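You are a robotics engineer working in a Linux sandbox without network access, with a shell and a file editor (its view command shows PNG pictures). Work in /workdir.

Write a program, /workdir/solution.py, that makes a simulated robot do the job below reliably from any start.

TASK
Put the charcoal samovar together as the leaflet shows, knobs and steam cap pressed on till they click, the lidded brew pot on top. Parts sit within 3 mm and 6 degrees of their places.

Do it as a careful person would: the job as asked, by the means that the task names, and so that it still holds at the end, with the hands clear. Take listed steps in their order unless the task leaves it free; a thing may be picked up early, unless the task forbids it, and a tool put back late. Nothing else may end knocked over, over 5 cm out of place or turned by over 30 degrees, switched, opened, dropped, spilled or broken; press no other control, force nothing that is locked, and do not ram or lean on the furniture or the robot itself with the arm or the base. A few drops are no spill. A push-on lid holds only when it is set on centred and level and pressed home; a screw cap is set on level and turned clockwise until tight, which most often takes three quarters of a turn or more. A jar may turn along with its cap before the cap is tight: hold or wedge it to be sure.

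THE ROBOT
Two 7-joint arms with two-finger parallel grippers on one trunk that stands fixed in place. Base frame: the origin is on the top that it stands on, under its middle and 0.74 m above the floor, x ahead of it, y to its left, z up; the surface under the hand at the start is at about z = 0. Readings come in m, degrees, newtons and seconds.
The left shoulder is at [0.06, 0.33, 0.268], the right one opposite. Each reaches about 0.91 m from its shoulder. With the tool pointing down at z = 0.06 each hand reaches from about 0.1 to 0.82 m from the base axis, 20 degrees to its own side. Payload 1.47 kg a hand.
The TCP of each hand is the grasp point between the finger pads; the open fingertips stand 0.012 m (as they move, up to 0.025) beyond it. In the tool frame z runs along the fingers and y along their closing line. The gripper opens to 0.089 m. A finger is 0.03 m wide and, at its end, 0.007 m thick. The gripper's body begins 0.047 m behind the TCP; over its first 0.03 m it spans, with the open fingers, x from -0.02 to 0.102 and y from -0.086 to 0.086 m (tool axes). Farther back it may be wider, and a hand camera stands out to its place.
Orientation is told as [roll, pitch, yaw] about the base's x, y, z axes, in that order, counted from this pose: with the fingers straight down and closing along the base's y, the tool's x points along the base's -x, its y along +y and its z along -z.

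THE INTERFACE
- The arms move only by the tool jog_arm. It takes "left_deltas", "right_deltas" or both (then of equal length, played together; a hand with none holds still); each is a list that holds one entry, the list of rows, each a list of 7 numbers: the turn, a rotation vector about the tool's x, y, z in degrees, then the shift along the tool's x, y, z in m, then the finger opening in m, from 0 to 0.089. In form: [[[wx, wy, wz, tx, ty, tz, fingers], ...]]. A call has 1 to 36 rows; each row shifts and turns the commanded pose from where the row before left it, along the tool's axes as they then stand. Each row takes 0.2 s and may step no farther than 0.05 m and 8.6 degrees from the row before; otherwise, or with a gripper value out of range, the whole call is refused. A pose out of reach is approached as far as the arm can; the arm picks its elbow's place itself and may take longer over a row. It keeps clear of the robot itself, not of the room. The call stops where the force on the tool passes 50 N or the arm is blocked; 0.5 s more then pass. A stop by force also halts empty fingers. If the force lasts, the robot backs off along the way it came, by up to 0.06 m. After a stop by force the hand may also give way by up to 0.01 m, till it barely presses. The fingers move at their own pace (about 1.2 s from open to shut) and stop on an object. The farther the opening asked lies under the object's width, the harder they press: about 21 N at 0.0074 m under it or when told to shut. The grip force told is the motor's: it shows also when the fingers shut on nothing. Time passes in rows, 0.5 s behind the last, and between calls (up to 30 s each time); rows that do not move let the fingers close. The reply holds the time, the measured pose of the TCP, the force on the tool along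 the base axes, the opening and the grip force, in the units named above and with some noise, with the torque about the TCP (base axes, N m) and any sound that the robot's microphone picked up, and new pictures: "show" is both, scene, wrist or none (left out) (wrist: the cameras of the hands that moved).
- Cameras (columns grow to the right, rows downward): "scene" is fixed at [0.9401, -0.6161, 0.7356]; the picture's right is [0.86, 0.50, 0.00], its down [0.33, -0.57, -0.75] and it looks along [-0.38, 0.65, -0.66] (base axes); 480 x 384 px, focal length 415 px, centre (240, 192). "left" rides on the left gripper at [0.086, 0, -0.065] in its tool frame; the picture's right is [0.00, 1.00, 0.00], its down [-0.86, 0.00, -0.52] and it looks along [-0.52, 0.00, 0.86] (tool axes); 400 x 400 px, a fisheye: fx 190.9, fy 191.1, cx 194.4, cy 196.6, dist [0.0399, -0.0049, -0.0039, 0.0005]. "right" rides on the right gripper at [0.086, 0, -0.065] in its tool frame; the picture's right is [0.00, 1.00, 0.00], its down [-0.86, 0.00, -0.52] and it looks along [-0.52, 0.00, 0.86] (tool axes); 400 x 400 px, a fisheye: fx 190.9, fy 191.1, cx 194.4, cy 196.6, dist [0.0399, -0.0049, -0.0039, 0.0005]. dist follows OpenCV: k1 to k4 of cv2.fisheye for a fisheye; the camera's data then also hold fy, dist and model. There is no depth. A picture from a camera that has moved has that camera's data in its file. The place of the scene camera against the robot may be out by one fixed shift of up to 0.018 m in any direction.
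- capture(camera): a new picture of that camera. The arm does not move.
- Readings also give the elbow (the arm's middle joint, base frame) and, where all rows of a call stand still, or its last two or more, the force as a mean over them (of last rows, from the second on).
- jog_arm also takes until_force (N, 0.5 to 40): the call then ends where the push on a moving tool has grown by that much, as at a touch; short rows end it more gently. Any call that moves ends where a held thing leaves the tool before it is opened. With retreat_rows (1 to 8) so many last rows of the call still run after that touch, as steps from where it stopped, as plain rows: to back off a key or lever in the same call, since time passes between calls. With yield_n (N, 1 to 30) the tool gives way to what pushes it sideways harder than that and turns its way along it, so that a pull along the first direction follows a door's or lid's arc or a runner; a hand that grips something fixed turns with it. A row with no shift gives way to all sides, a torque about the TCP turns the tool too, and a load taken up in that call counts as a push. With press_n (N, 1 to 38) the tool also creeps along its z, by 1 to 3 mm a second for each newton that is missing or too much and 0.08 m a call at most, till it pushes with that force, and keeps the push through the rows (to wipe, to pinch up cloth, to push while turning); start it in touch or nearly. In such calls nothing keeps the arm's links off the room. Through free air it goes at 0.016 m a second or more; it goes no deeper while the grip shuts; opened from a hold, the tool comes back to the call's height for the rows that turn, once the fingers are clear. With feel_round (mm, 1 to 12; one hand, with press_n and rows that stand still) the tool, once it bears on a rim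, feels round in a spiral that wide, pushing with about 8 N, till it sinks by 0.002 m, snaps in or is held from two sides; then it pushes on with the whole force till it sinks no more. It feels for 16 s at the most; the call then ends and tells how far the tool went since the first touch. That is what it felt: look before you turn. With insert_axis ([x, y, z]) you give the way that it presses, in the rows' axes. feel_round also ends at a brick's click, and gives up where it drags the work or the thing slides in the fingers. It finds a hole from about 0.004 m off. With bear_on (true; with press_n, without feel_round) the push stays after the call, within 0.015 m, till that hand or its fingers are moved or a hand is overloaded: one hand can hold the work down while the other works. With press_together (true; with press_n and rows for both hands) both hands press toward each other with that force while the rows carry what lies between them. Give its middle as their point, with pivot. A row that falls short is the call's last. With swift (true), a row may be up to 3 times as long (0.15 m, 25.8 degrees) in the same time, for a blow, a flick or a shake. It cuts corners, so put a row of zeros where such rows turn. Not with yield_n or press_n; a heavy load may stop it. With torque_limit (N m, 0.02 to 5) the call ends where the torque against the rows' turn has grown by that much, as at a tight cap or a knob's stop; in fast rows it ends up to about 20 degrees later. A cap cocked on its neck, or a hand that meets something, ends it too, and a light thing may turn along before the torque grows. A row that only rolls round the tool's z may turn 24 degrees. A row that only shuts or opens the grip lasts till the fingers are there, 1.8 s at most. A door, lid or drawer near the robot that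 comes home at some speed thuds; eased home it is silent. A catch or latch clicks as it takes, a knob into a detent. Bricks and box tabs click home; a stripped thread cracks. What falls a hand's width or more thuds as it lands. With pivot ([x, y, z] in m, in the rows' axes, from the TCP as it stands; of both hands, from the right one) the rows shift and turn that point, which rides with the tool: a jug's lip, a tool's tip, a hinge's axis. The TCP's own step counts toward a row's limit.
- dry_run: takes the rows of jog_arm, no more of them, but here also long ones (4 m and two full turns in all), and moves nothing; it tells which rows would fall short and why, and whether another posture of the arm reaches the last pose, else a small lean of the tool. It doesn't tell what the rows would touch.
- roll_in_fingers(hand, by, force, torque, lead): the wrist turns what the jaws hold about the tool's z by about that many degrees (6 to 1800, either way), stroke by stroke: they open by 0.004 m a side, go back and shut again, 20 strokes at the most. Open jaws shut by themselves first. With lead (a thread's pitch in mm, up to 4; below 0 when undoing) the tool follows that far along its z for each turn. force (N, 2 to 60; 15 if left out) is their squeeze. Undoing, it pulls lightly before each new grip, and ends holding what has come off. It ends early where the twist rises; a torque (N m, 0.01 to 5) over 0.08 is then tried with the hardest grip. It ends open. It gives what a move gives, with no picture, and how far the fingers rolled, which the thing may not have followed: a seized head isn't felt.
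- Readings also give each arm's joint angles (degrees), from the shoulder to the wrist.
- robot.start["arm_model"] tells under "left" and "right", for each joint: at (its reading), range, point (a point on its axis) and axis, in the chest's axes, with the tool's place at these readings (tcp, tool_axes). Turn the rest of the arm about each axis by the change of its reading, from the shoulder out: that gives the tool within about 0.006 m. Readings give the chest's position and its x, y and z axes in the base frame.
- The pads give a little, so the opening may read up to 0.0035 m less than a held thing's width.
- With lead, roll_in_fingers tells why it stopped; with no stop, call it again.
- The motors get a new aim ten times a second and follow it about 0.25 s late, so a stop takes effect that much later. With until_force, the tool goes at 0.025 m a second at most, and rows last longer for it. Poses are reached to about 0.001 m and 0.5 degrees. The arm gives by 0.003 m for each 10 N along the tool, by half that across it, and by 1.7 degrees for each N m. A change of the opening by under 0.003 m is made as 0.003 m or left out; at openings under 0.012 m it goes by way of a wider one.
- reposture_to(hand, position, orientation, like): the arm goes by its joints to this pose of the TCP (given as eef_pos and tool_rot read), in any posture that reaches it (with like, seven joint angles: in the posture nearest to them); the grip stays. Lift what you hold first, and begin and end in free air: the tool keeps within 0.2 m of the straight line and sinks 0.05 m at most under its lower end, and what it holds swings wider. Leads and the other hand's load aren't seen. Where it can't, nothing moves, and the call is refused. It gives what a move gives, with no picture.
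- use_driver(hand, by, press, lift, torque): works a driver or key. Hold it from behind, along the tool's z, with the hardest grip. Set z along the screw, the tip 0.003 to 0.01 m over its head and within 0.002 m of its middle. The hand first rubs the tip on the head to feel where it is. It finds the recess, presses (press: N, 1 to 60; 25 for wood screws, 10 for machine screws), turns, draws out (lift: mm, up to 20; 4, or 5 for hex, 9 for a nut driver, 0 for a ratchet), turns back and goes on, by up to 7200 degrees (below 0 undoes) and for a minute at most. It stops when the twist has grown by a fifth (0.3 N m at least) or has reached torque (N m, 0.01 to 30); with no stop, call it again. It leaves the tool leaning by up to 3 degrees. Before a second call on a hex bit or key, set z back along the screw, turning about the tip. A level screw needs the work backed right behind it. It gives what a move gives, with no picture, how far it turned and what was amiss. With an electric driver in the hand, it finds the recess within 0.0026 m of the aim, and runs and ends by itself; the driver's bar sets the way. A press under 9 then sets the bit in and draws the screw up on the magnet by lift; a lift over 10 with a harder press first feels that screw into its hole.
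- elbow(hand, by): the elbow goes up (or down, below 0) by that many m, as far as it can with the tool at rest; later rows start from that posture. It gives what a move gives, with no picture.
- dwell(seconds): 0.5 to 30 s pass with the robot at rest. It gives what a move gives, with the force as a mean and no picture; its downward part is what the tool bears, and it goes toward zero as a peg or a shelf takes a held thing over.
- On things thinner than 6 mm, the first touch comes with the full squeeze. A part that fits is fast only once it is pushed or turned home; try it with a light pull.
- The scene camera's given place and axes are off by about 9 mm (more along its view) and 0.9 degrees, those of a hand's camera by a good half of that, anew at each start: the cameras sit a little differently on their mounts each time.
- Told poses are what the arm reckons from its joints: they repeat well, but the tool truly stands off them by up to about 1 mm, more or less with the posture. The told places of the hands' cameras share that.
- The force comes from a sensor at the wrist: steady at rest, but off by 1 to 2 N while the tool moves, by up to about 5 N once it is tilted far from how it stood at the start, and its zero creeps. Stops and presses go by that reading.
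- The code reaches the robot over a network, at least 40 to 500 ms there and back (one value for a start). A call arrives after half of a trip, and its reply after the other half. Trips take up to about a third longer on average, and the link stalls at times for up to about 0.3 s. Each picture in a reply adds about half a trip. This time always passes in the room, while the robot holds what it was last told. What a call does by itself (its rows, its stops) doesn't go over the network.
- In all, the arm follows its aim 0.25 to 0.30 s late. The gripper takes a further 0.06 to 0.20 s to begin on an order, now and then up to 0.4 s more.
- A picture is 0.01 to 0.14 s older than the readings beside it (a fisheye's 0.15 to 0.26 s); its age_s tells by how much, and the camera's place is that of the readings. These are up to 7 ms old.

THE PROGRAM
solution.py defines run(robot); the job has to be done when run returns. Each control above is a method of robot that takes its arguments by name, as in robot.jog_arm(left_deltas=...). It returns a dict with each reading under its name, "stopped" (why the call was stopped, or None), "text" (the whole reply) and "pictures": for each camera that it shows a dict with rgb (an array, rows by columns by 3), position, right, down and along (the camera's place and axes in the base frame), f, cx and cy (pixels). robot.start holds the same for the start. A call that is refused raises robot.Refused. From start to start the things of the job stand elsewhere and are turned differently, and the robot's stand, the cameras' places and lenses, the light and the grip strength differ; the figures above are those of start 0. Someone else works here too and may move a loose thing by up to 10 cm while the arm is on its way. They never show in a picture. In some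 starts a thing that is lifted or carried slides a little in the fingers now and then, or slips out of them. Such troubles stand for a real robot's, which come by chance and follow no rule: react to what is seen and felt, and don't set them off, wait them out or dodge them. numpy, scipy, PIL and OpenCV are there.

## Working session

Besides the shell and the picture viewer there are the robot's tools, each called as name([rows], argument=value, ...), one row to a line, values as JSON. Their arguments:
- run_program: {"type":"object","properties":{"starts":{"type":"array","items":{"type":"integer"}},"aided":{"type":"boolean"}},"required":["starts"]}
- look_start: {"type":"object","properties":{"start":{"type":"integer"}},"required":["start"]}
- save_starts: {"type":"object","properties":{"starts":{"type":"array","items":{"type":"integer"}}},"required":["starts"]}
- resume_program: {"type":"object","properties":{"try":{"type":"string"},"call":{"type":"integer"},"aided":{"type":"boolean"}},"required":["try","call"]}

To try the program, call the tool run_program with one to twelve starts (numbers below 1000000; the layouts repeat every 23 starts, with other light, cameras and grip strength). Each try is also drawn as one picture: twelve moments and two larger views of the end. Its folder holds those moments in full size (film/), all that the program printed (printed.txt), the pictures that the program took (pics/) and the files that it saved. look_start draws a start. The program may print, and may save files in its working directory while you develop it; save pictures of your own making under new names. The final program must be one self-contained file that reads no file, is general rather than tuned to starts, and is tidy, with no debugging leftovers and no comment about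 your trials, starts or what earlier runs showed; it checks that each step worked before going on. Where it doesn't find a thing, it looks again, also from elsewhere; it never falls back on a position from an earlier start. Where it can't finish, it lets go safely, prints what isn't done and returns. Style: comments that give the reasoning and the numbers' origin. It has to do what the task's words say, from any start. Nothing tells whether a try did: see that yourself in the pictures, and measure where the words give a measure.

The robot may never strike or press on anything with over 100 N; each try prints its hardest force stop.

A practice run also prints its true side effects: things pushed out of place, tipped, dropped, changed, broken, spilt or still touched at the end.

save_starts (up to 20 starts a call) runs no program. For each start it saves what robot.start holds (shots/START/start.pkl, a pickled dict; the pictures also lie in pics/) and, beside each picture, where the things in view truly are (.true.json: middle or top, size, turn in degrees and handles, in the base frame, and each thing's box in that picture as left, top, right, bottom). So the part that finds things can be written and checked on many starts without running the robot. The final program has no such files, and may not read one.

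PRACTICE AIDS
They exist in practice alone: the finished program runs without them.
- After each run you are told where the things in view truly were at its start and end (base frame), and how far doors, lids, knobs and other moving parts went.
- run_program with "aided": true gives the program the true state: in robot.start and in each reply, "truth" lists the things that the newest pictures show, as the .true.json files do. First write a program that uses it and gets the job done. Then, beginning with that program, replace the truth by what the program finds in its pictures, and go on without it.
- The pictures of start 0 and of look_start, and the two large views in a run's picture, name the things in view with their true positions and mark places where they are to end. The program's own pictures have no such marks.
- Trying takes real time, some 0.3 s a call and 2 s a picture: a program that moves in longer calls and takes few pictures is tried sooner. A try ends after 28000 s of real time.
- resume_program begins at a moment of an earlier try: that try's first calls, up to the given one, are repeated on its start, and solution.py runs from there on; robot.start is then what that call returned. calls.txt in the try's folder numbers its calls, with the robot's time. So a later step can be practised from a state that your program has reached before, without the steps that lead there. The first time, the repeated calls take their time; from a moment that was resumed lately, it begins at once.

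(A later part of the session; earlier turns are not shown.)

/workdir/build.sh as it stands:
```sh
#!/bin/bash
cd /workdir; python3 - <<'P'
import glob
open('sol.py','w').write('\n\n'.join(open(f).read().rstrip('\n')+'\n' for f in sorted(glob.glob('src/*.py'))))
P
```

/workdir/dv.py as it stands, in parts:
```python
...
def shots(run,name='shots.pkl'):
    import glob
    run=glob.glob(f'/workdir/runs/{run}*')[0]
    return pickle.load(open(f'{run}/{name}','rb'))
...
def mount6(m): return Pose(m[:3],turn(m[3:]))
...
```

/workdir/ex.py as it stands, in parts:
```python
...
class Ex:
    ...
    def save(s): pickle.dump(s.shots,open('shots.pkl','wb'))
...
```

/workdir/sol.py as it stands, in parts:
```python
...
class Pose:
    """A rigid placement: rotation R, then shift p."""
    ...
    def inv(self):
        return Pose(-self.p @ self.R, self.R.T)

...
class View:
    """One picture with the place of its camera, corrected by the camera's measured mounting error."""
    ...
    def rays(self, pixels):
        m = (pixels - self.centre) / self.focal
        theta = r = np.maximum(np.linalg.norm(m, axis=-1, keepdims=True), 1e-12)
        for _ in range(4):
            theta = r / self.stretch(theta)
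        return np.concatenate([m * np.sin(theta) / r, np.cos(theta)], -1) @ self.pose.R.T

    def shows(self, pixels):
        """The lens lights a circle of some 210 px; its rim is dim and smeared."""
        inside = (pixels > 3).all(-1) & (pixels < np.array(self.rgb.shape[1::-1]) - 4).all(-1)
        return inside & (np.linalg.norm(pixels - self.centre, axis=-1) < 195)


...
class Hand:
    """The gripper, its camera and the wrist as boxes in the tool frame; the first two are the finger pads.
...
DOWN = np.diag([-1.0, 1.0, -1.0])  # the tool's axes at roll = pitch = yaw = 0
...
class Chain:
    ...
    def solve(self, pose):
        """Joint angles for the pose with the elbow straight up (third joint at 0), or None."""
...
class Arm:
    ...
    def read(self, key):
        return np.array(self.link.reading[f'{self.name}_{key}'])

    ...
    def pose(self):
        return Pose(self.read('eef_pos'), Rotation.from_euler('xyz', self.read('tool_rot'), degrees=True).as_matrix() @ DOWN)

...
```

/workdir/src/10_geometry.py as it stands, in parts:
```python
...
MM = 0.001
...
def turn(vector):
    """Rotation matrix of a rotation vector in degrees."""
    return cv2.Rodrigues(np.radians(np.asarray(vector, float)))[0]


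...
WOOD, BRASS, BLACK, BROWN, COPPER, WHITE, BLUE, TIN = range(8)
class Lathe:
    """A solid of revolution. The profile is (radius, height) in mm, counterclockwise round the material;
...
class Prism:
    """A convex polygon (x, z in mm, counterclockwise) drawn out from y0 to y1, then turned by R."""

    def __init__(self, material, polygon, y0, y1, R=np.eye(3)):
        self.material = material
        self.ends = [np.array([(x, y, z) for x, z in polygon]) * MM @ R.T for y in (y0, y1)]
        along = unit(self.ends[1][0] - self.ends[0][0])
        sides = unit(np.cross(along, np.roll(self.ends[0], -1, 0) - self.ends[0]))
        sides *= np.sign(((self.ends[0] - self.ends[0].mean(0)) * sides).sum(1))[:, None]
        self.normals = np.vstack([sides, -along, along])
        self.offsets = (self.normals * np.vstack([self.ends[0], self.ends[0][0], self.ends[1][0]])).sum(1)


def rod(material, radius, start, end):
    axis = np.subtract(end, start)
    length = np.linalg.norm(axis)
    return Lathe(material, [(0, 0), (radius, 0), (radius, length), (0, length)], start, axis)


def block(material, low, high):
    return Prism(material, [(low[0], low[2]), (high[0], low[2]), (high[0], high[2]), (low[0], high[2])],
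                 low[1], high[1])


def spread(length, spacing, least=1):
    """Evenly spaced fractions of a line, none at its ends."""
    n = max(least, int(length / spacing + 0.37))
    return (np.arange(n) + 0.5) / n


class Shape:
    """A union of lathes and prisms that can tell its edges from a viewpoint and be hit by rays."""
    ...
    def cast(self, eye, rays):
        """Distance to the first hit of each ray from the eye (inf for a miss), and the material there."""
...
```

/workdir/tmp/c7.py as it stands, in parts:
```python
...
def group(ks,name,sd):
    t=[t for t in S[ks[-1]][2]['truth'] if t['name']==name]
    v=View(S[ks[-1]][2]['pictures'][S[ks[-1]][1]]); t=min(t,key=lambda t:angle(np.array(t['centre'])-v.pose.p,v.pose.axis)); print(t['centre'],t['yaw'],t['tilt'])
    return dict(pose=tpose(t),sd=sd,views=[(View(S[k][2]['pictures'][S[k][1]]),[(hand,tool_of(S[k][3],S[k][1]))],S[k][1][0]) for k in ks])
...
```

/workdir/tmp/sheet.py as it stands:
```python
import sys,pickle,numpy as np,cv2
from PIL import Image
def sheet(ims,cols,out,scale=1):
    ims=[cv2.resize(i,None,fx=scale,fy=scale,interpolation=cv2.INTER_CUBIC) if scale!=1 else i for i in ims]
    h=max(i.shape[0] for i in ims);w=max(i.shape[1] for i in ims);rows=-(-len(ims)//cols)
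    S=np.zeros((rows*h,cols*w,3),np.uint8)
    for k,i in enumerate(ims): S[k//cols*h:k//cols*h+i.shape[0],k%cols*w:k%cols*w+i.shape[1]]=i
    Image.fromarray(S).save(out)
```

View /workdir/tmp/a.png

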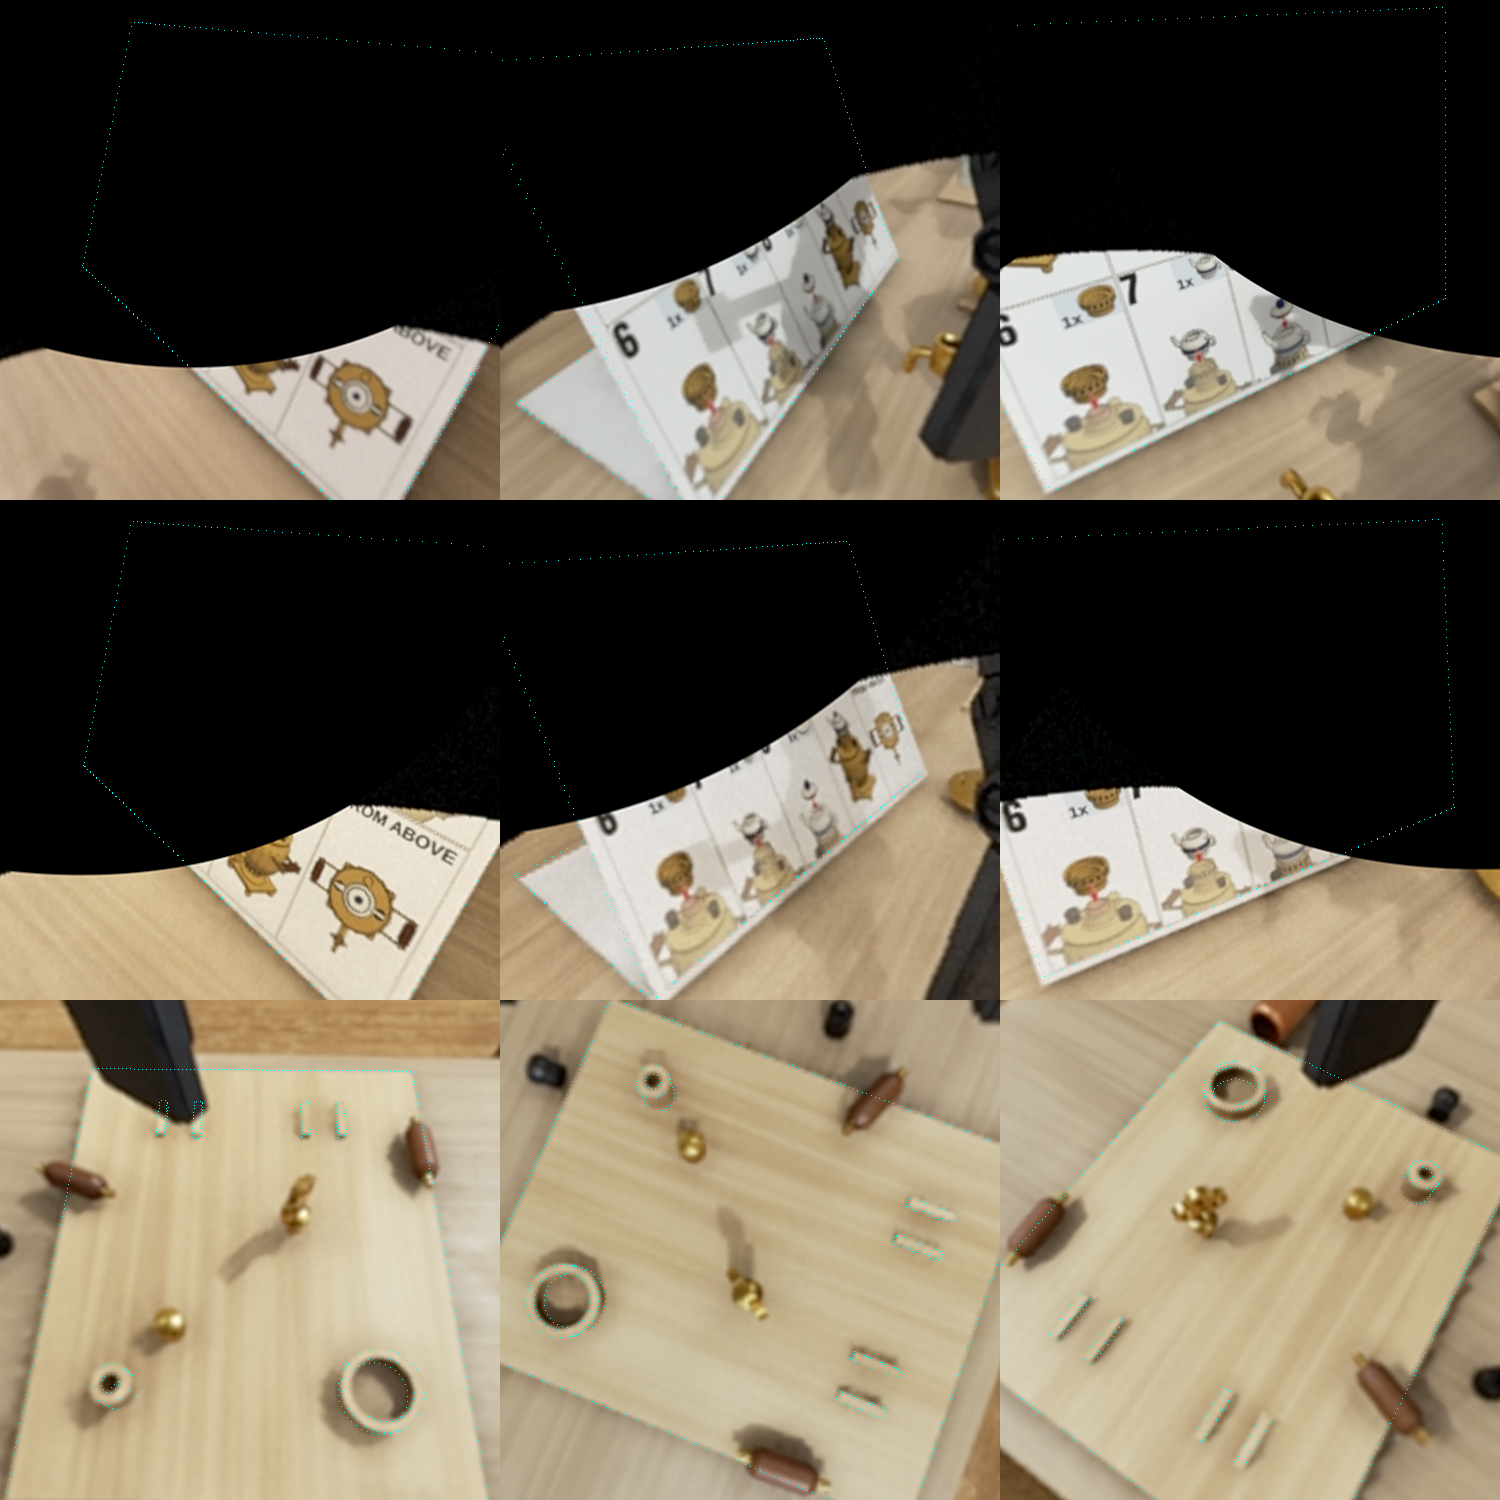

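```bash
cd /workdir
python3 - <<'E'
s=open('src/10_geometry.py').read()
s+='''
    def skin(self, spacing):
        """Points about that far apart on all faces, with their normals, areas and materials."""
        patches = []
        for origin, frame, start, end, slope, material in zip(self.origins, self.frames, self.starts, self.ends,
                                                              self.slopes, self.materials):
            length = np.linalg.norm(end - start)
            runs = spread(length, spacing)
            for k, (r, z) in enumerate(start + runs[:, None] * (end - start)):
                phi = 2 * np.pi * (spread(2 * np.pi * r, spacing, 4) + 0.382 * (k + len(patches)))
                out = np.column_stack([np.cos(phi), np.sin(phi), 0 * phi]) @ frame.T
                patches.append((origin + r * out + z * frame[:, 2], slope[0] * out + slope[1] * frame[:, 2],
                                2 * np.pi * r * length / len(runs), material))
        for prism in self.prisms:
            for (a, b, c, d), normal in zip(prism.faces, prism.normals):
                u = spread(np.linalg.norm(b - a), spacing)[:, None, None]
                v = spread(np.linalg.norm(d - a), spacing)[None, :, None]
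                points = ((1 - v) * (a + u * (b - a)) + v * (d + u * (c - d))).reshape(-1, 3)
                patches.append((points, np.tile(normal, (len(points), 1)),
                                np.linalg.norm(np.cross(c - a, d - b)) / 2, prism.material))
        counts = np.array([len(patch[0]) for patch in patches])
        points, normals, areas, materials = zip(*patches)
        return np.vstack(points), np.vstack(normals), np.repeat(areas / counts, counts), np.repeat(materials, counts)
'''
s=s.replace('''    """A convex polygon (x, z in mm, counterclockwise) drawn out from y0 to y1, then turned by R."""''','''    """A convex quadrangle (x, z in mm) drawn out from y0 to y1, then turned by R."""''')
s=s.replace('''self.ends[0][0], self.ends[1][0]])).sum(1)
''','''self.ends[0][0], self.ends[1][0]])).sum(1)
        near, far = self.ends
        self.faces = [(near[k - 1], near[k], far[k], far[k - 1]) for k in (1, 2, 3, 0)] + self.ends
''')
open('src/10_geometry.py','w').write(s)
E
cat > src/30_things.py <<'E'
# ---------------------------------------------------------------- the things of the job
# All sizes are in mm and were fitted to the edges in close pictures. A part's origin is the middle of its
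# underside, with z up as it is to sit and x and y as the samovar's.

def sphere_points(n):
    z = 2 * (np.arange(n) + 0.5) / n - 1
    phi = np.arange(n) * np.pi * (3 - np.sqrt(5))
    return np.column_stack([np.sqrt(1 - z * z) * np.cos(phi), np.sqrt(1 - z * z) * np.sin(phi), z])


SIGHTS = sphere_points(200)


class Kind:
    """What all things of one kind share: the shape, and how it is seen and held.

    cloud: surface points to keep the hand off. period: the turn about z after which it looks the same, 0 if round.
    """

    def __init__(self, name, pieces, spacing, period=0, reversible=False, holds=(), loose=True):
        self.name, self.period, self.reversible, self.holds, self.loose = name, period, reversible, holds, loose
        self.shape = Shape(pieces, spacing)
        self.cloud = np.vstack([self.shape.skin(2.5 * spacing * MM)[0], self.shape.rims[0][::2]])
        self.low, self.high = self.cloud.min(0), self.cloud.max(0)
        self.middle = Z * (self.low[2] + self.high[2]) / 2
        self.radius = np.linalg.norm(self.cloud - self.middle, axis=1).max()

    @cached_property
    def dots(self):
        """A few hundred surface points, their materials, and the area each shows to each of the SIGHTS."""
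        points, normals, areas, materials = self.shape.skin(np.sqrt(self.shape.skin(self.radius)[2].sum() / 300))
        shown = []
        for sight in SIGHTS:
            eye = self.middle + sight
            reach = np.linalg.norm(points - eye, axis=1)
            first = self.shape.cast(eye, (points - eye) / reach[:, None])[0]
            shown.append(np.maximum(normals @ sight, 0) * areas * (first > reach - 0.0003))
        shown = np.array(shown, np.float32)
        used = shown.max(0) > 0
        return points[used], materials[used], shown[:, used]


def samovar_body():
    return [Lathe(BRASS, [(0, 18), (32, 18), (22, 32), (22, 52), (39.3, 62.6), (57.9, 87.3), (58.5, 109.5),
                          (57.2, 127.3), (50.5, 143), (52, 147), (52, 150), (46.6, 150, TIN), (52, 120), (49, 90),
                          (42, 66.4), (19.5, 66.4), (19.5, 81), (18.9, 81), (16.4, 73), (16.4, 66.4), (0, 66.4)])]


def samovar_fittings():
    """The square foot, the tap at -y and the two forks with their notched seats."""
    pieces = [block(BRASS, (-47.4, -47.4, 13), (47.4, 47.4, 18.5)),
              Lathe(BRASS, [(0, 67), (9.75, 67), (9.75, 90), (6.5, 90), (5.7, 87.5, BLACK), (5.7, 70), (0, 70)],
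                    (0, -88, 0)),
              rod(BRASS, 3.2, (0, -40, 73.5), (0, -81, 73.5)), rod(BRASS, 3.7, (0, -95, 80.4), (0, -109.7, 70.6)),
              rod(BRASS, 3.7, (0, -109.7, 70.6), (0, -110.6, 57))]
    for R in (np.eye(3), turn(Z * 180)):
        for y in (-23.5, 23.5):
            pieces.append(rod(BRASS, 2.6, R @ (50, y, 120), R @ (95.2, y, 120)))
            pieces += [Prism(BRASS, [(88 + s * 3.5, 120), (88 + s * 7.9, 120), (88 + s * 7.9, 135), (88 + s * 3.5, 130)],
                             y - 2, y + 2, R) for s in (-1, 1)]
    return pieces


def tube(material, inner, outer, low, high, at=(0, 0, 0), axis=Z):
    return Lathe(material, [(inner, low), (outer, low), (outer, high), (inner, high), (inner, low)], at, axis)


BODY = Kind('samovar body', samovar_body(), 2)
SAMOVAR = Kind('samovar', samovar_body() + samovar_fittings(), 2, period=360)
GRIP = Kind('wooden grip', [
    Lathe(BRASS, [(0, -27.5), (3, -27.5), (3, -20, BROWN), (6, -20), (9, -15), (9, 15), (6, 20), (3, 20, BRASS),
                  (3, 27.5), (0, 27.5)])], 1.2, reversible=True)
KEY = Kind('tap key', [
    Lathe(BRASS, [(0, 0), (2.8, 0), (4.5, 2), (4.5, 17.5), (9, 17.5), (9, 20), (3.6, 22), (0, 22)]),
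    *[tube(BRASS, 3.3, 6.9, -2.9, 2.9, (x, 0, 38.2 + z), Y) for x, z in ((9, 0), (-9, 0), (0, 8.2), (0, -8.2))]],
    1, period=180)
FLUE = Kind('flue', [
    Lathe(COPPER, [(12.8, 0), (14.8, 0), (16, 2), (16, 118), (14.8, 120), (12.8, 120, BLACK), (12.8, 0)])],
    2, reversible=True)
LID = Kind('ring lid', [
    Lathe(BRASS, [(19, 0), (43, 0), (46, 7), (53, 7), (54, 8.5), (54, 10), (42.4, 14), (21.6, 17.6), (21.6, 32),
                  (16.5, 32), (16.5, 3.4), (19, 0)]),
    rod(BRASS, 1.5, (40, 0, 12), (40, 0, 21)), rod(BRASS, 1.5, (-40, 0, 12), (-40, 0, 21)),
    rod(BRASS, 3.4, (0, 40, 12), (0, 40, 21.2))], 1.5, period=360)
CAP = Kind('steam cap', [
    Lathe(BRASS, [(5, 0), (8.4, 0), (8.4, 14.5), (3, 17.7), (0, 17.7), (0, 10, BLACK), (5, 10), (5, 0)])], 0.8)
KNOB = Kind('lid knob', [
    Lathe(BLACK, [(3, 0), (8.1, 0), (8.6, 10), (9.8, 15), (9.8, 18.3), (4, 20.8), (0, 20.8), (0, 10), (3, 10), (3, 0)])],
    0.8)
CROWN = Kind('crown', [
    Lathe(BRASS, [(18.5, 0), (20.8, 0), (20.8, 8), (29, 23.3), (29, 34), (24.4, 34), (22.6, 30), (22.6, 24.5),
                  (17.8, 21), (17.2, 3), (18.5, 0)])], 1.5)
POT = Kind('brew pot', [
    Lathe(WHITE, [(0, 0), (21.2, 0), (22.5, 11.3), (26.6, 19.9), (28.9, 25.2, BLUE), (28.9, 33, WHITE), (28.6, 39.8),
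                  (21.1, 52), (15.6, 52, BLACK), (15.6, 46), (24, 30), (15, 8), (0, 8)]),
    rod(WHITE, 5, (-24, 0, 20.4), (-39.6, 0, 31)), rod(WHITE, 3.3, (-39.6, 0, 31), (-47.9, 0, 50.2)),
    *[rod(WHITE, 2.9, (a[0], 0, a[1]), (b[0], 0, b[1]))
      for a, b in pairwise([(23, 44.6), (42.8, 45.2), (46.6, 32.8), (42.7, 25.9), (26, 21)])]], 1.5, period=360)
POT_LID = Kind('pot lid', [
    Lathe(WHITE, [(0, 0), (13, 0), (15, 2), (15, 7), (20, 7), (20, 9), (12, 12), (5.5, 13.5, BLUE), (6.8, 16),
                  (6.8, 24.5), (4, 26), (0, 26)])], 1.2)

BOARD_HALF, BOARD_TOP, KEY_HOLDER = (120, 145), 10, (70, 90, 0)
SLAB = block(WOOD, (-BOARD_HALF[0], -BOARD_HALF[1], 0), (*BOARD_HALF, BOARD_TOP))
DRYING_BOARD = Kind('drying board', [SLAB], 4, period=180, loose=False)
POLISHING_BOARD = Kind('polishing board', [
    SLAB, tube(WOOD, 16.3, 21.3, 10, 22, (-70, 90, 0)), tube(WOOD, 4.8, 10, 10, 29, KEY_HOLDER),
    *[block(WOOD, (x - 2.6, -110, 10), (x + 2.6, -80.5, 15)) for x in (-62.5, -37.5, 37.5, 62.5)]],
    3, period=360, loose=False)
LEAFLET = Kind('leaflet', [
    block(WHITE, (-210, -96.5, 0), (210, 96.5, 1)),
    Prism(WHITE, [(-96.5, 0), (-93, 0), (34, 263), (31, 265)], -210, 210, turn(Z * 90))], 5, period=360, loose=False)
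E
sed -i '1i from functools import cached_property\nfrom itertools import pairwise\n' src/10_geometry.py
./build.sh; cat > tmp/t1.py <<'E'
import time; t=time.time()
from dv import *
print(time.time()-t)
for k in (BODY,SAMOVAR,GRIP,KEY,FLUE,LID,CAP,KNOB,CROWN,POT,POT_LID,LEAFLET,POLISHING_BOARD):
    t=time.time(); d=k.dots; print(k.name,len(k.cloud),len(d[0]),round(time.time()-t,2),(d[2].sum(1)*1e6)[[0,50,100,150,199]],k.radius)
E
./py tmp/t1.py
```

```text
0.40259647369384766
samovar body 4276 337 0.11 [10063.94 13611.03 11712.83 13292.59 11839.78] 0.08402380615040003
samovar 6033 418 0.36 [11803.12 17721.42 13033.18 17579.04 13145.83] 0.1167200208576517
wooden grip 412 302 0.04 [311.43 713.56 779.74 711.57 311.38] 0.027663152387246107
tap key 834 294 0.1 [355.97 691.51 771.04 818.17 328.44] 0.026805283005877985
flue 1052 324 0.04 [ 958.73 3660.61 3835.95 3652.66  954.39] 0.06179838185583827
ring lid 2618 377 0.12 [8371.96 4784.35 2282.69 5043.32 8492.82] 0.05451834553615875
steam cap 511 278 0.04 [254.83 317.51 280.68 322.25 244.86] 0.01220174167895715
lid knob 613 272 0.04 [310.37 405.98 358.3  408.54 306.67] 0.013182184947875675
crown 1211 344 0.05 [1830.05 2512.02 1712.6  2534.09 1821.52] 0.033615472627943226
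brew pot 1961 329 0.16 [2968.08 3244.53 3213.57 3603.14 3099.55] 0.05578586170889733
pot lid 777 282 0.04 [1273.02  838.83  574.17  801.05 1260.5 ] 0.020880613017821105
leaflet 3249 356 0.03 [ 82117.34  92207.41 106022.09 107533.52  69888.58] 0.2661508031173304
polishing board 3393 327 0.1 [69251.96 37713.96  4686.08 36275.06 65114.19] 0.18865231099682941
```

```bash
cd /workdir; cat > tmp/dd.py <<'E'
"""dataset access on top of sol kinds"""
from dv import *
import glob,re
def runs(): return {int(re.search(r'start(\d+)',d).group(1)):d for d in sorted(glob.glob('/workdir/runs/01[12]_start*'))}
def load(st): return pickle.load(open(runs()[st]+'/shots.pkl','rb'))
MOUNT=pickle.load(open('/workdir/tmp/mounts.pkl','rb'))
KIND={'ring lid':LID,'samovar crown':CROWN,'brew pot lid':POT_LID,'little brew pot':POT,'wooden grip':GRIP,'copper flue':FLUE,'steam cap':CAP,'black lid knob':KNOB,'tap key':KEY,'charcoal samovar':SAMOVAR,'samovar leaflet':LEAFLET,'polishing board':POLISHING_BOARD,'drying board':DRYING_BOARD}
def tool_of(l,h): return Pose(l[h+'_eef_pos'],Rotation.from_euler('xyz',l[h+'_tool_rot'],degrees=True).as_matrix()@DOWN)
def tpose(t):
    R=turn(Z*t['yaw'])
    if t['name']=='wooden grip': return Pose(t['centre'],R@turn(X*90))
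    if t['name']=='charcoal samovar': return Pose([*t['centre'][:2],0],R)@Pose([0,.0284,0])
    P=Pose([*t['centre'][:2],round(t['centre'][2]-t['size'][2]/2,2 if t['centre'][2]<.075 else 4)],R)
    return P
E
cat > tmp/k1.py <<'E'
from dd import *
rng=np.random.default_rng(0); out=[]
g=np.stack(np.meshgrid(np.arange(0,400,2.),np.arange(0,400,2.)),-1); H=Hand(.089); hm=None
for st in runs():
    S=load(st); known={}
    for n,(tag,h,r,l) in enumerate(S):
        v=View(r['pictures'][h],mount6(MOUNT[st][h])); rays=v.rays(g).reshape(-1,3); T=tool_of(l,h)
        if (st,h) not in known: known[st,h]=ndimage.binary_dilation(np.isfinite(H.cast(T.inv(v.pose.p),rays@T.R)).reshape(200,200),iterations=3)
        ok=(v.shows(g)&~known[st,h]).ravel()
        t0=np.where(rays[:,2]<-.1,-v.pose.p[2]/rays[:,2],np.inf); W=v.pose.p+rays*np.minimum(t0,9)[:,None]
        table=(W[:,0]>.3)&(W[:,0]<.73)&(W[:,1]>-.6)&(W[:,1]<.45)
        lab=np.where(table,WOOD,np.where((W[:,0]>.85)&(W[:,0]<1.2)&(abs(W[:,1])<.6),9,-1)); depth=t0+1; who=np.full(len(rays),-1)
        for t in r['truth']:
            k=KIND.get(t['name'])
            if k is not None and 'board' in k.name: continue
            if 'size' not in t: continue
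            c=np.array(t['centre']); rad=np.linalg.norm(t['size'])/2+.012; d=np.linalg.norm(c-v.pose.p)
            near=np.nonzero(ok&(np.linalg.norm(np.cross(rays,c-v.pose.p),axis=1)<rad))[0]
            if k is None or t['tilt']>2: lab[near]=-1; depth[near]=0; continue
            P=tpose(t); d,m=k.shape.cast(P.inv(v.pose.p),rays[near]@P.R); hit=d<depth[near]; lab[near[hit]]=m[hit] if k is not LEAFLET else -1; depth[near[hit]]=d[hit]; who[near[hit]]=list(KIND).index(t['name'])
        lab[~ok]=-1; L=lab.reshape(200,200); same=ndimage.maximum_filter(L,3)==ndimage.minimum_filter(L,3); lab[~same.ravel()]=-1
        px=v.rgb[::2,::2].reshape(-1,3).astype(float); f=np.log(px+8)
        ref=np.median(f[ok&table],0); ref2=np.median(f[lab==WOOD],0)
        for m in np.unique(lab[lab>=0]):
          for w in np.unique(who[lab==m]):
            i=np.nonzero((lab==m)&(who==w))[0]; i=rng.choice(i,min(len(i),60 if w>=0 else 400),replace=False)
            out.append(np.c_[np.tile([st,n,h=='left',m,w],(len(i),1)),f[i],np.tile(ref,(len(i),1)),np.tile(ref2,(len(i),1))])
    A=np.vstack(out); A=A[A[:,0]==st]
    for h in(0,1):
        R=np.unique(A[A[:,2]==h][:,8:14],axis=0); c=lambda f:np.c_[f[:,0],f[:,0]-f[:,1],f[:,1]-f[:,2]]
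        print(st,h,c(R[:,3:]).mean(0),c(R[:,3:]).std(0)*10,abs(c(R[:,:3])-c(R[:,3:])).max(0))
np.save('tmp/col.npy',np.vstack(out))
E
./py tmp/k1.py; python3 -c "import matplotlib; print(matplotlib.__version__)"
```

```text
16 0 [5.2  0.12 0.27] [0.84 0.12 0.22] [0.07 0.03 0.03]
16 1 [5.18 0.21 0.32] [0.58 0.19 0.28] [0.05 0.03 0.05]
21 0 [5.17 0.2  0.37] [0.48 0.11 0.21] [0.06 0.02 0.01]
21 1 [5.18 0.23 0.38] [0.58 0.13 0.22] [0.07 0.02 0.02]
0 0 [5.33 0.2  0.43] [0.62 0.19 0.19] [0.04 0.03 0.02]
0 1 [5.23 0.21 0.43] [0.38 0.15 0.24] [0.04 0.03 0.02]
1 0 [5.27 0.24 0.38] [0.82 0.14 0.18] [0.11 0.04 0.11]
1 1 [5.15 0.24 0.37] [0.54 0.13 0.23] [0.05 0.02 0.02]
13 0 [5.2  0.27 0.4 ] [0.59 0.13 0.17] [0.03 0.01 0.01]
13 1 [5.15 0.23 0.42] [0.41 0.09 0.18] [0.07 0.03 0.05]
15 0 [4.91 0.16 0.35] [3.76 0.32 0.57] [0.15 0.03 0.04]
15 1 [5.05 0.23 0.39] [0.75 0.14 0.25] [0.07 0.02 0.04]
19 0 [5.23 0.18 0.34] [0.7  0.18 0.19] [0.09 0.04 0.03]
19 1 [5.36 0.24 0.42] [0.65 0.12 0.26] [0.07 0.04 0.03]
2 0 [5.29 0.2  0.33] [0.51 0.13 0.19] [0.05 0.03 0.02]
2 1 [5.24 0.22 0.37] [0.65 0.25 0.27] [0.09 0.02 0.03]
3 0 [5.28 0.14 0.29] [0.58 0.19 0.19] [0.06 0.03 0.02]
3 1 [5.33 0.19 0.4 ] [0.5  0.13 0.21] [0.06 0.03 0.03]
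5 0 [5.22 0.21 0.35] [0.56 0.09 0.18] [0.06 0.02 0.02]
5 1 [5.22 0.21 0.41] [0.84 0.31 0.34] [0.07 0.02 0.04]
7 0 [5.2  0.15 0.29] [0.74 0.12 0.18] [0.1  0.02 0.03]
7 1 [5.11 0.16 0.31] [0.59 0.14 0.2 ] [0.07 0.02 0.02]
8 0 [5.28 0.18 0.4 ] [0.63 0.13 0.15] [0.04 0.02 0.02]
8 1 [5.22 0.17 0.38] [0.5  0.29 0.67] [0.08 0.05 0.09]Traceback (most recent call last):
  File "<string>", line 1, in <module>
    import matplotlib; print(matplotlib.__version__)
    ^^^^^^^^^^^^^^^^^
ModuleNotFoundError: No module named 'matplotlib'
```

```bash
cd /workdir; cat > tmp/k2.py <<'E'
from dd import *
A=np.load('tmp/col.npy'); f=A[:,5:8]-A[:,8:11]; F=np.c_[f[:,0],f[:,0]-f[:,1],f[:,1]-f[:,2]]; m=A[:,3]
names={0:'wood',9:'floor',1:'brass',2:'black',3:'brown',4:'copper',5:'white',6:'blue',7:'tin'}
ims=[]
for (i,j,ri,rj) in((2,0,(-1,1.6),(-3.2,.7)),(1,0,(-.6,1.2),(-3.2,.7)),(1,2,(-.6,1.2),(-1,1.6))):
    for grp in((0,9,1),(3,4,2),(5,6,7)):
        im=np.zeros((400,500,3))
        for c,k in enumerate(grp):
            Hh=np.histogram2d(F[m==k,j],F[m==k,i],(200,250),(rj,ri))[0][::-1]; Hh=ndimage.gaussian_filter(Hh,1); im[...,c]=cv2.resize((Hh/Hh.max())**.3,(500,400))
        im=(im*255).astype(np.uint8)
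        for x in np.arange(-1,1.7,.5): u=int((x-ri[0])/(ri[1]-ri[0])*500); cv2.line(im,(u,0),(u,400),(70,70,70) if x else (140,140,140))
        for y in np.arange(-3,1.7,.5): u=int(400-(y-rj[0])/(rj[1]-rj[0])*400); cv2.line(im,(0,u),(500,u),(70,70,70) if y else (140,140,140))
        cv2.putText(im,' '.join(names[k] for k in grp)+f' x={"L rg gb".split()[i]} y={"L rg gb".split()[j]}',(5,15),0,.5,(255,255,255)); ims.append(im)
sheet(ims,3,'tmp/a.png'); print({names[k]:int((m==k).sum()) for k in names})
E
./py tmp/k2.py
```

```text
{'wood': 252800, 'floor': 146485, 'brass': 55364, 'black': 21733, 'brown': 10580, 'copper': 10904, 'white': 18302, 'blue': 2755, 'tin': 8523}
```

View /workdir/tmp/a.png

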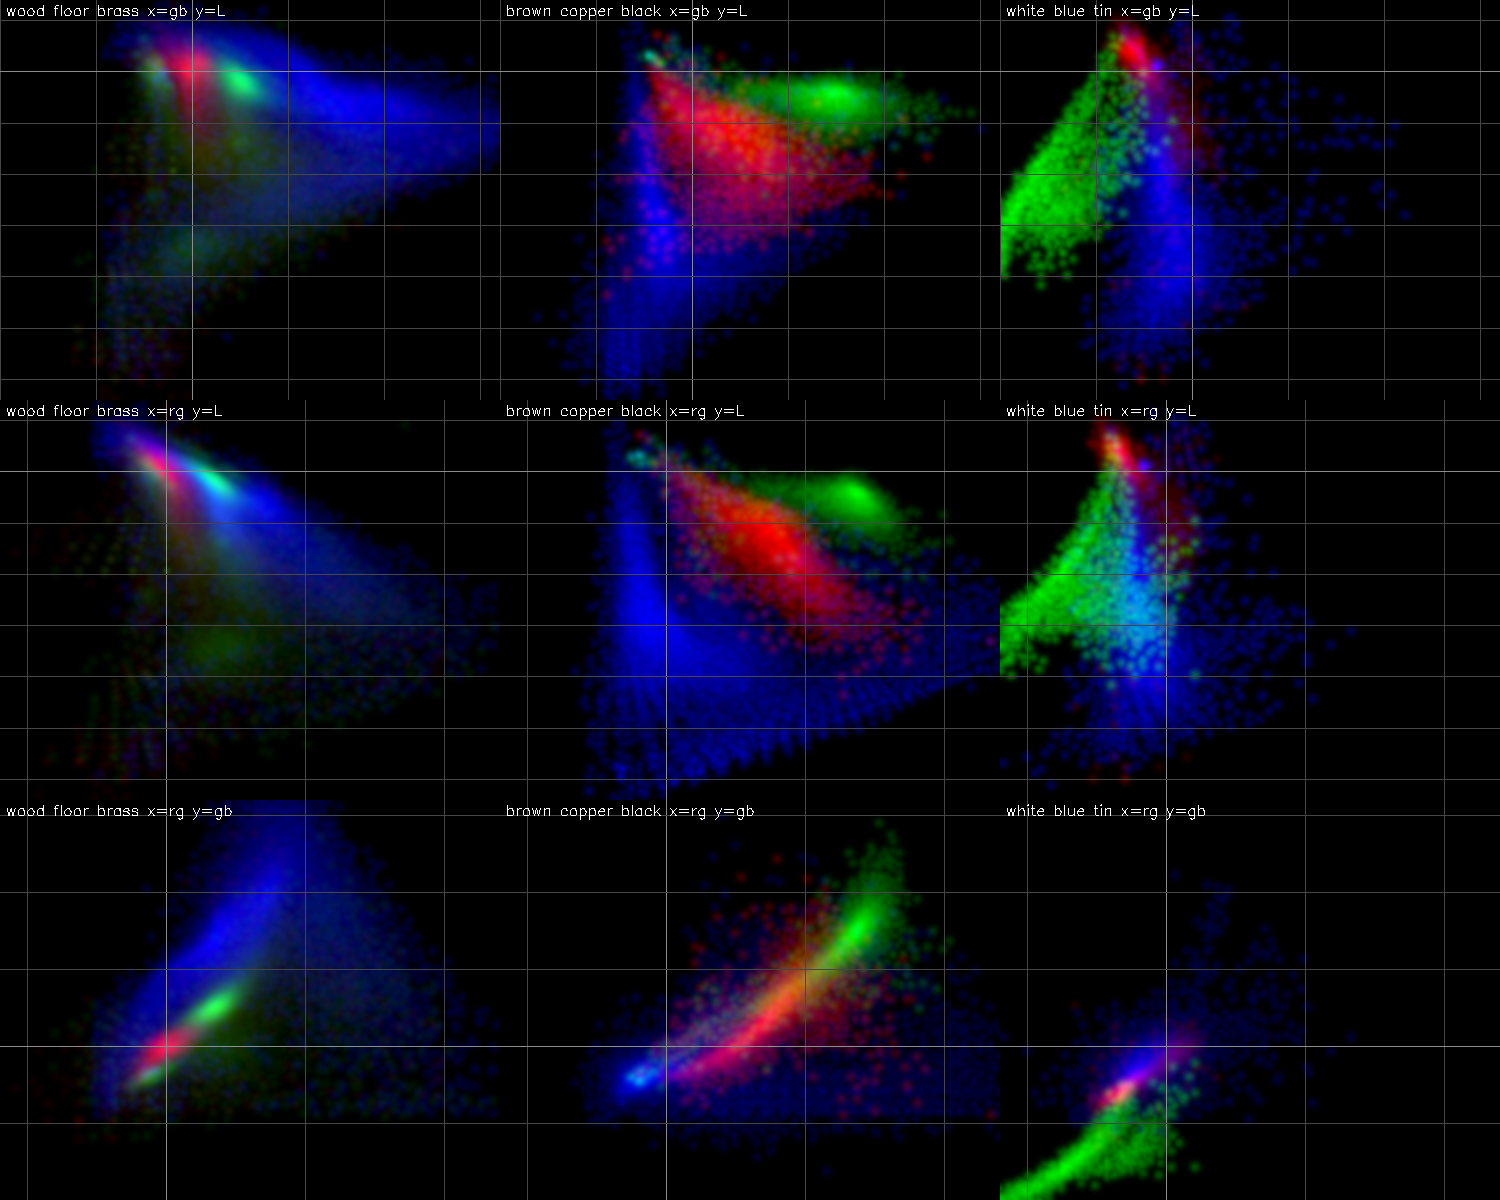

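```bash
cd /workdir; cat > tmp/k3.py <<'E'
from dd import *
A=np.load('tmp/col.npy'); f=A[:,5:8]-A[:,8:11]; F=np.c_[f[:,0],f[:,0]-f[:,1],f[:,1]-f[:,2]]; m=A[:,3]
names={0:'WOOD',9:'FLOOR',1:'BRASS',2:'BLACK',3:'BROWN',4:'COPPER',5:'WHITE',6:'BLUE',7:'TIN'}
K={0:2,9:1,1:4,2:2,3:2,4:2,5:2,6:1,7:1}; rng=np.random.default_rng(0)
def logn(X,mu,C):
    L=np.linalg.cholesky(C); z=np.linalg.solve(L,(X-mu).T); return -.5*(z*z).sum(0)-np.log(np.diag(L)).sum()-2.757
rows=[]
for k,n in K.items():
    Xs=F[m==k]; Xs=Xs[rng.choice(len(Xs),min(len(Xs),30000),replace=False)]
    if k==9: Xs=Xs[(Xs[:,0]>-.9)&(Xs[:,2]>.08)]
    o=np.argsort(Xs[:,0]); parts=np.array_split(o,n); mu=[Xs[p].mean(0) for p in parts]; C=[np.cov(Xs[p].T) for p in parts]; w=np.ones(n)/n
    for it in range(60):
        P=np.array([w[j]*np.exp(logn(Xs,mu[j],C[j])) for j in range(n)]); R=P/(P.sum(0)+(.02 if k else .03))
        w=R.sum(1)/R.sum(); mu=[R[j]@Xs/R[j].sum() for j in range(n)]
        C=[((Xs-mu[j]).T*R[j])@(Xs-mu[j])/R[j].sum()+np.diag([.03,.012,.015])**2 for j in range(n)]
    for j in np.argsort([-u[0] for u in mu]):
        L=np.linalg.cholesky(C[j]); rows.append(f"    ({names[k]}, {w[j]:.2f}, ({', '.join('%.2f'%x for x in mu[j])}), ({', '.join('%.3f'%x for x in L[np.tril_indices(3)])})),")
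print('\n'.join(rows))
E
./py tmp/k3.py
```

```text
    (WOOD, 0.90, (0.03, -0.01, -0.01), (0.105, -0.026, 0.029, -0.011, 0.040, 0.041)),
    (WOOD, 0.10, (-0.35, 0.05, 0.03), (0.185, -0.016, 0.039, -0.024, 0.044, 0.046)),
    (FLOOR, 1.00, (-0.10, 0.17, 0.25), (0.099, -0.026, 0.030, -0.021, 0.028, 0.044)),
    (BRASS, 0.28, (0.04, 0.05, 0.42), (0.199, -0.100, 0.052, -0.185, 0.118, 0.122)),
    (BRASS, 0.39, (-0.32, 0.28, 0.82), (0.133, -0.042, 0.092, -0.118, 0.174, 0.150)),
    (BRASS, 0.19, (-0.50, 0.27, 0.83), (0.176, -0.023, 0.080, -0.029, 0.075, 0.158)),
    (BRASS, 0.14, (-0.85, 0.50, 1.04), (0.248, -0.072, 0.101, 0.265, -0.068, 0.188)),
    (BLACK, 0.65, (-1.39, -0.06, -0.19), (0.438, -0.032, 0.061, -0.034, 0.017, 0.056)),
    (BLACK, 0.35, (-2.05, 0.19, -0.08), (0.436, -0.011, 0.168, 0.156, 0.016, 0.153)),
    (BROWN, 0.76, (-0.58, 0.34, 0.16), (0.203, -0.070, 0.073, -0.103, 0.109, 0.072)),
    (BROWN, 0.24, (-1.00, 0.45, 0.33), (0.234, -0.070, 0.085, 0.001, 0.107, 0.159)),
    (COPPER, 0.78, (-0.26, 0.68, 0.74), (0.097, -0.019, 0.045, -0.027, 0.074, 0.077)),
    (COPPER, 0.22, (-0.32, 0.56, 0.52), (0.143, -0.090, 0.107, -0.120, 0.116, 0.077)),
    (WHITE, 0.92, (0.16, -0.16, -0.29), (0.117, -0.022, 0.028, -0.025, 0.023, 0.033)),
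    (WHITE, 0.08, (-0.44, -0.02, -0.11), (0.272, -0.033, 0.053, -0.045, 0.060, 0.045)),
    (BLUE, 1.00, (-1.16, -0.33, -0.75), (0.377, 0.063, 0.135, 0.105, 0.107, 0.068)),
    (TIN, 1.00, (-1.46, -0.09, -0.13), (0.559, -0.018, 0.065, -0.025, 0.047, 0.080)),
```

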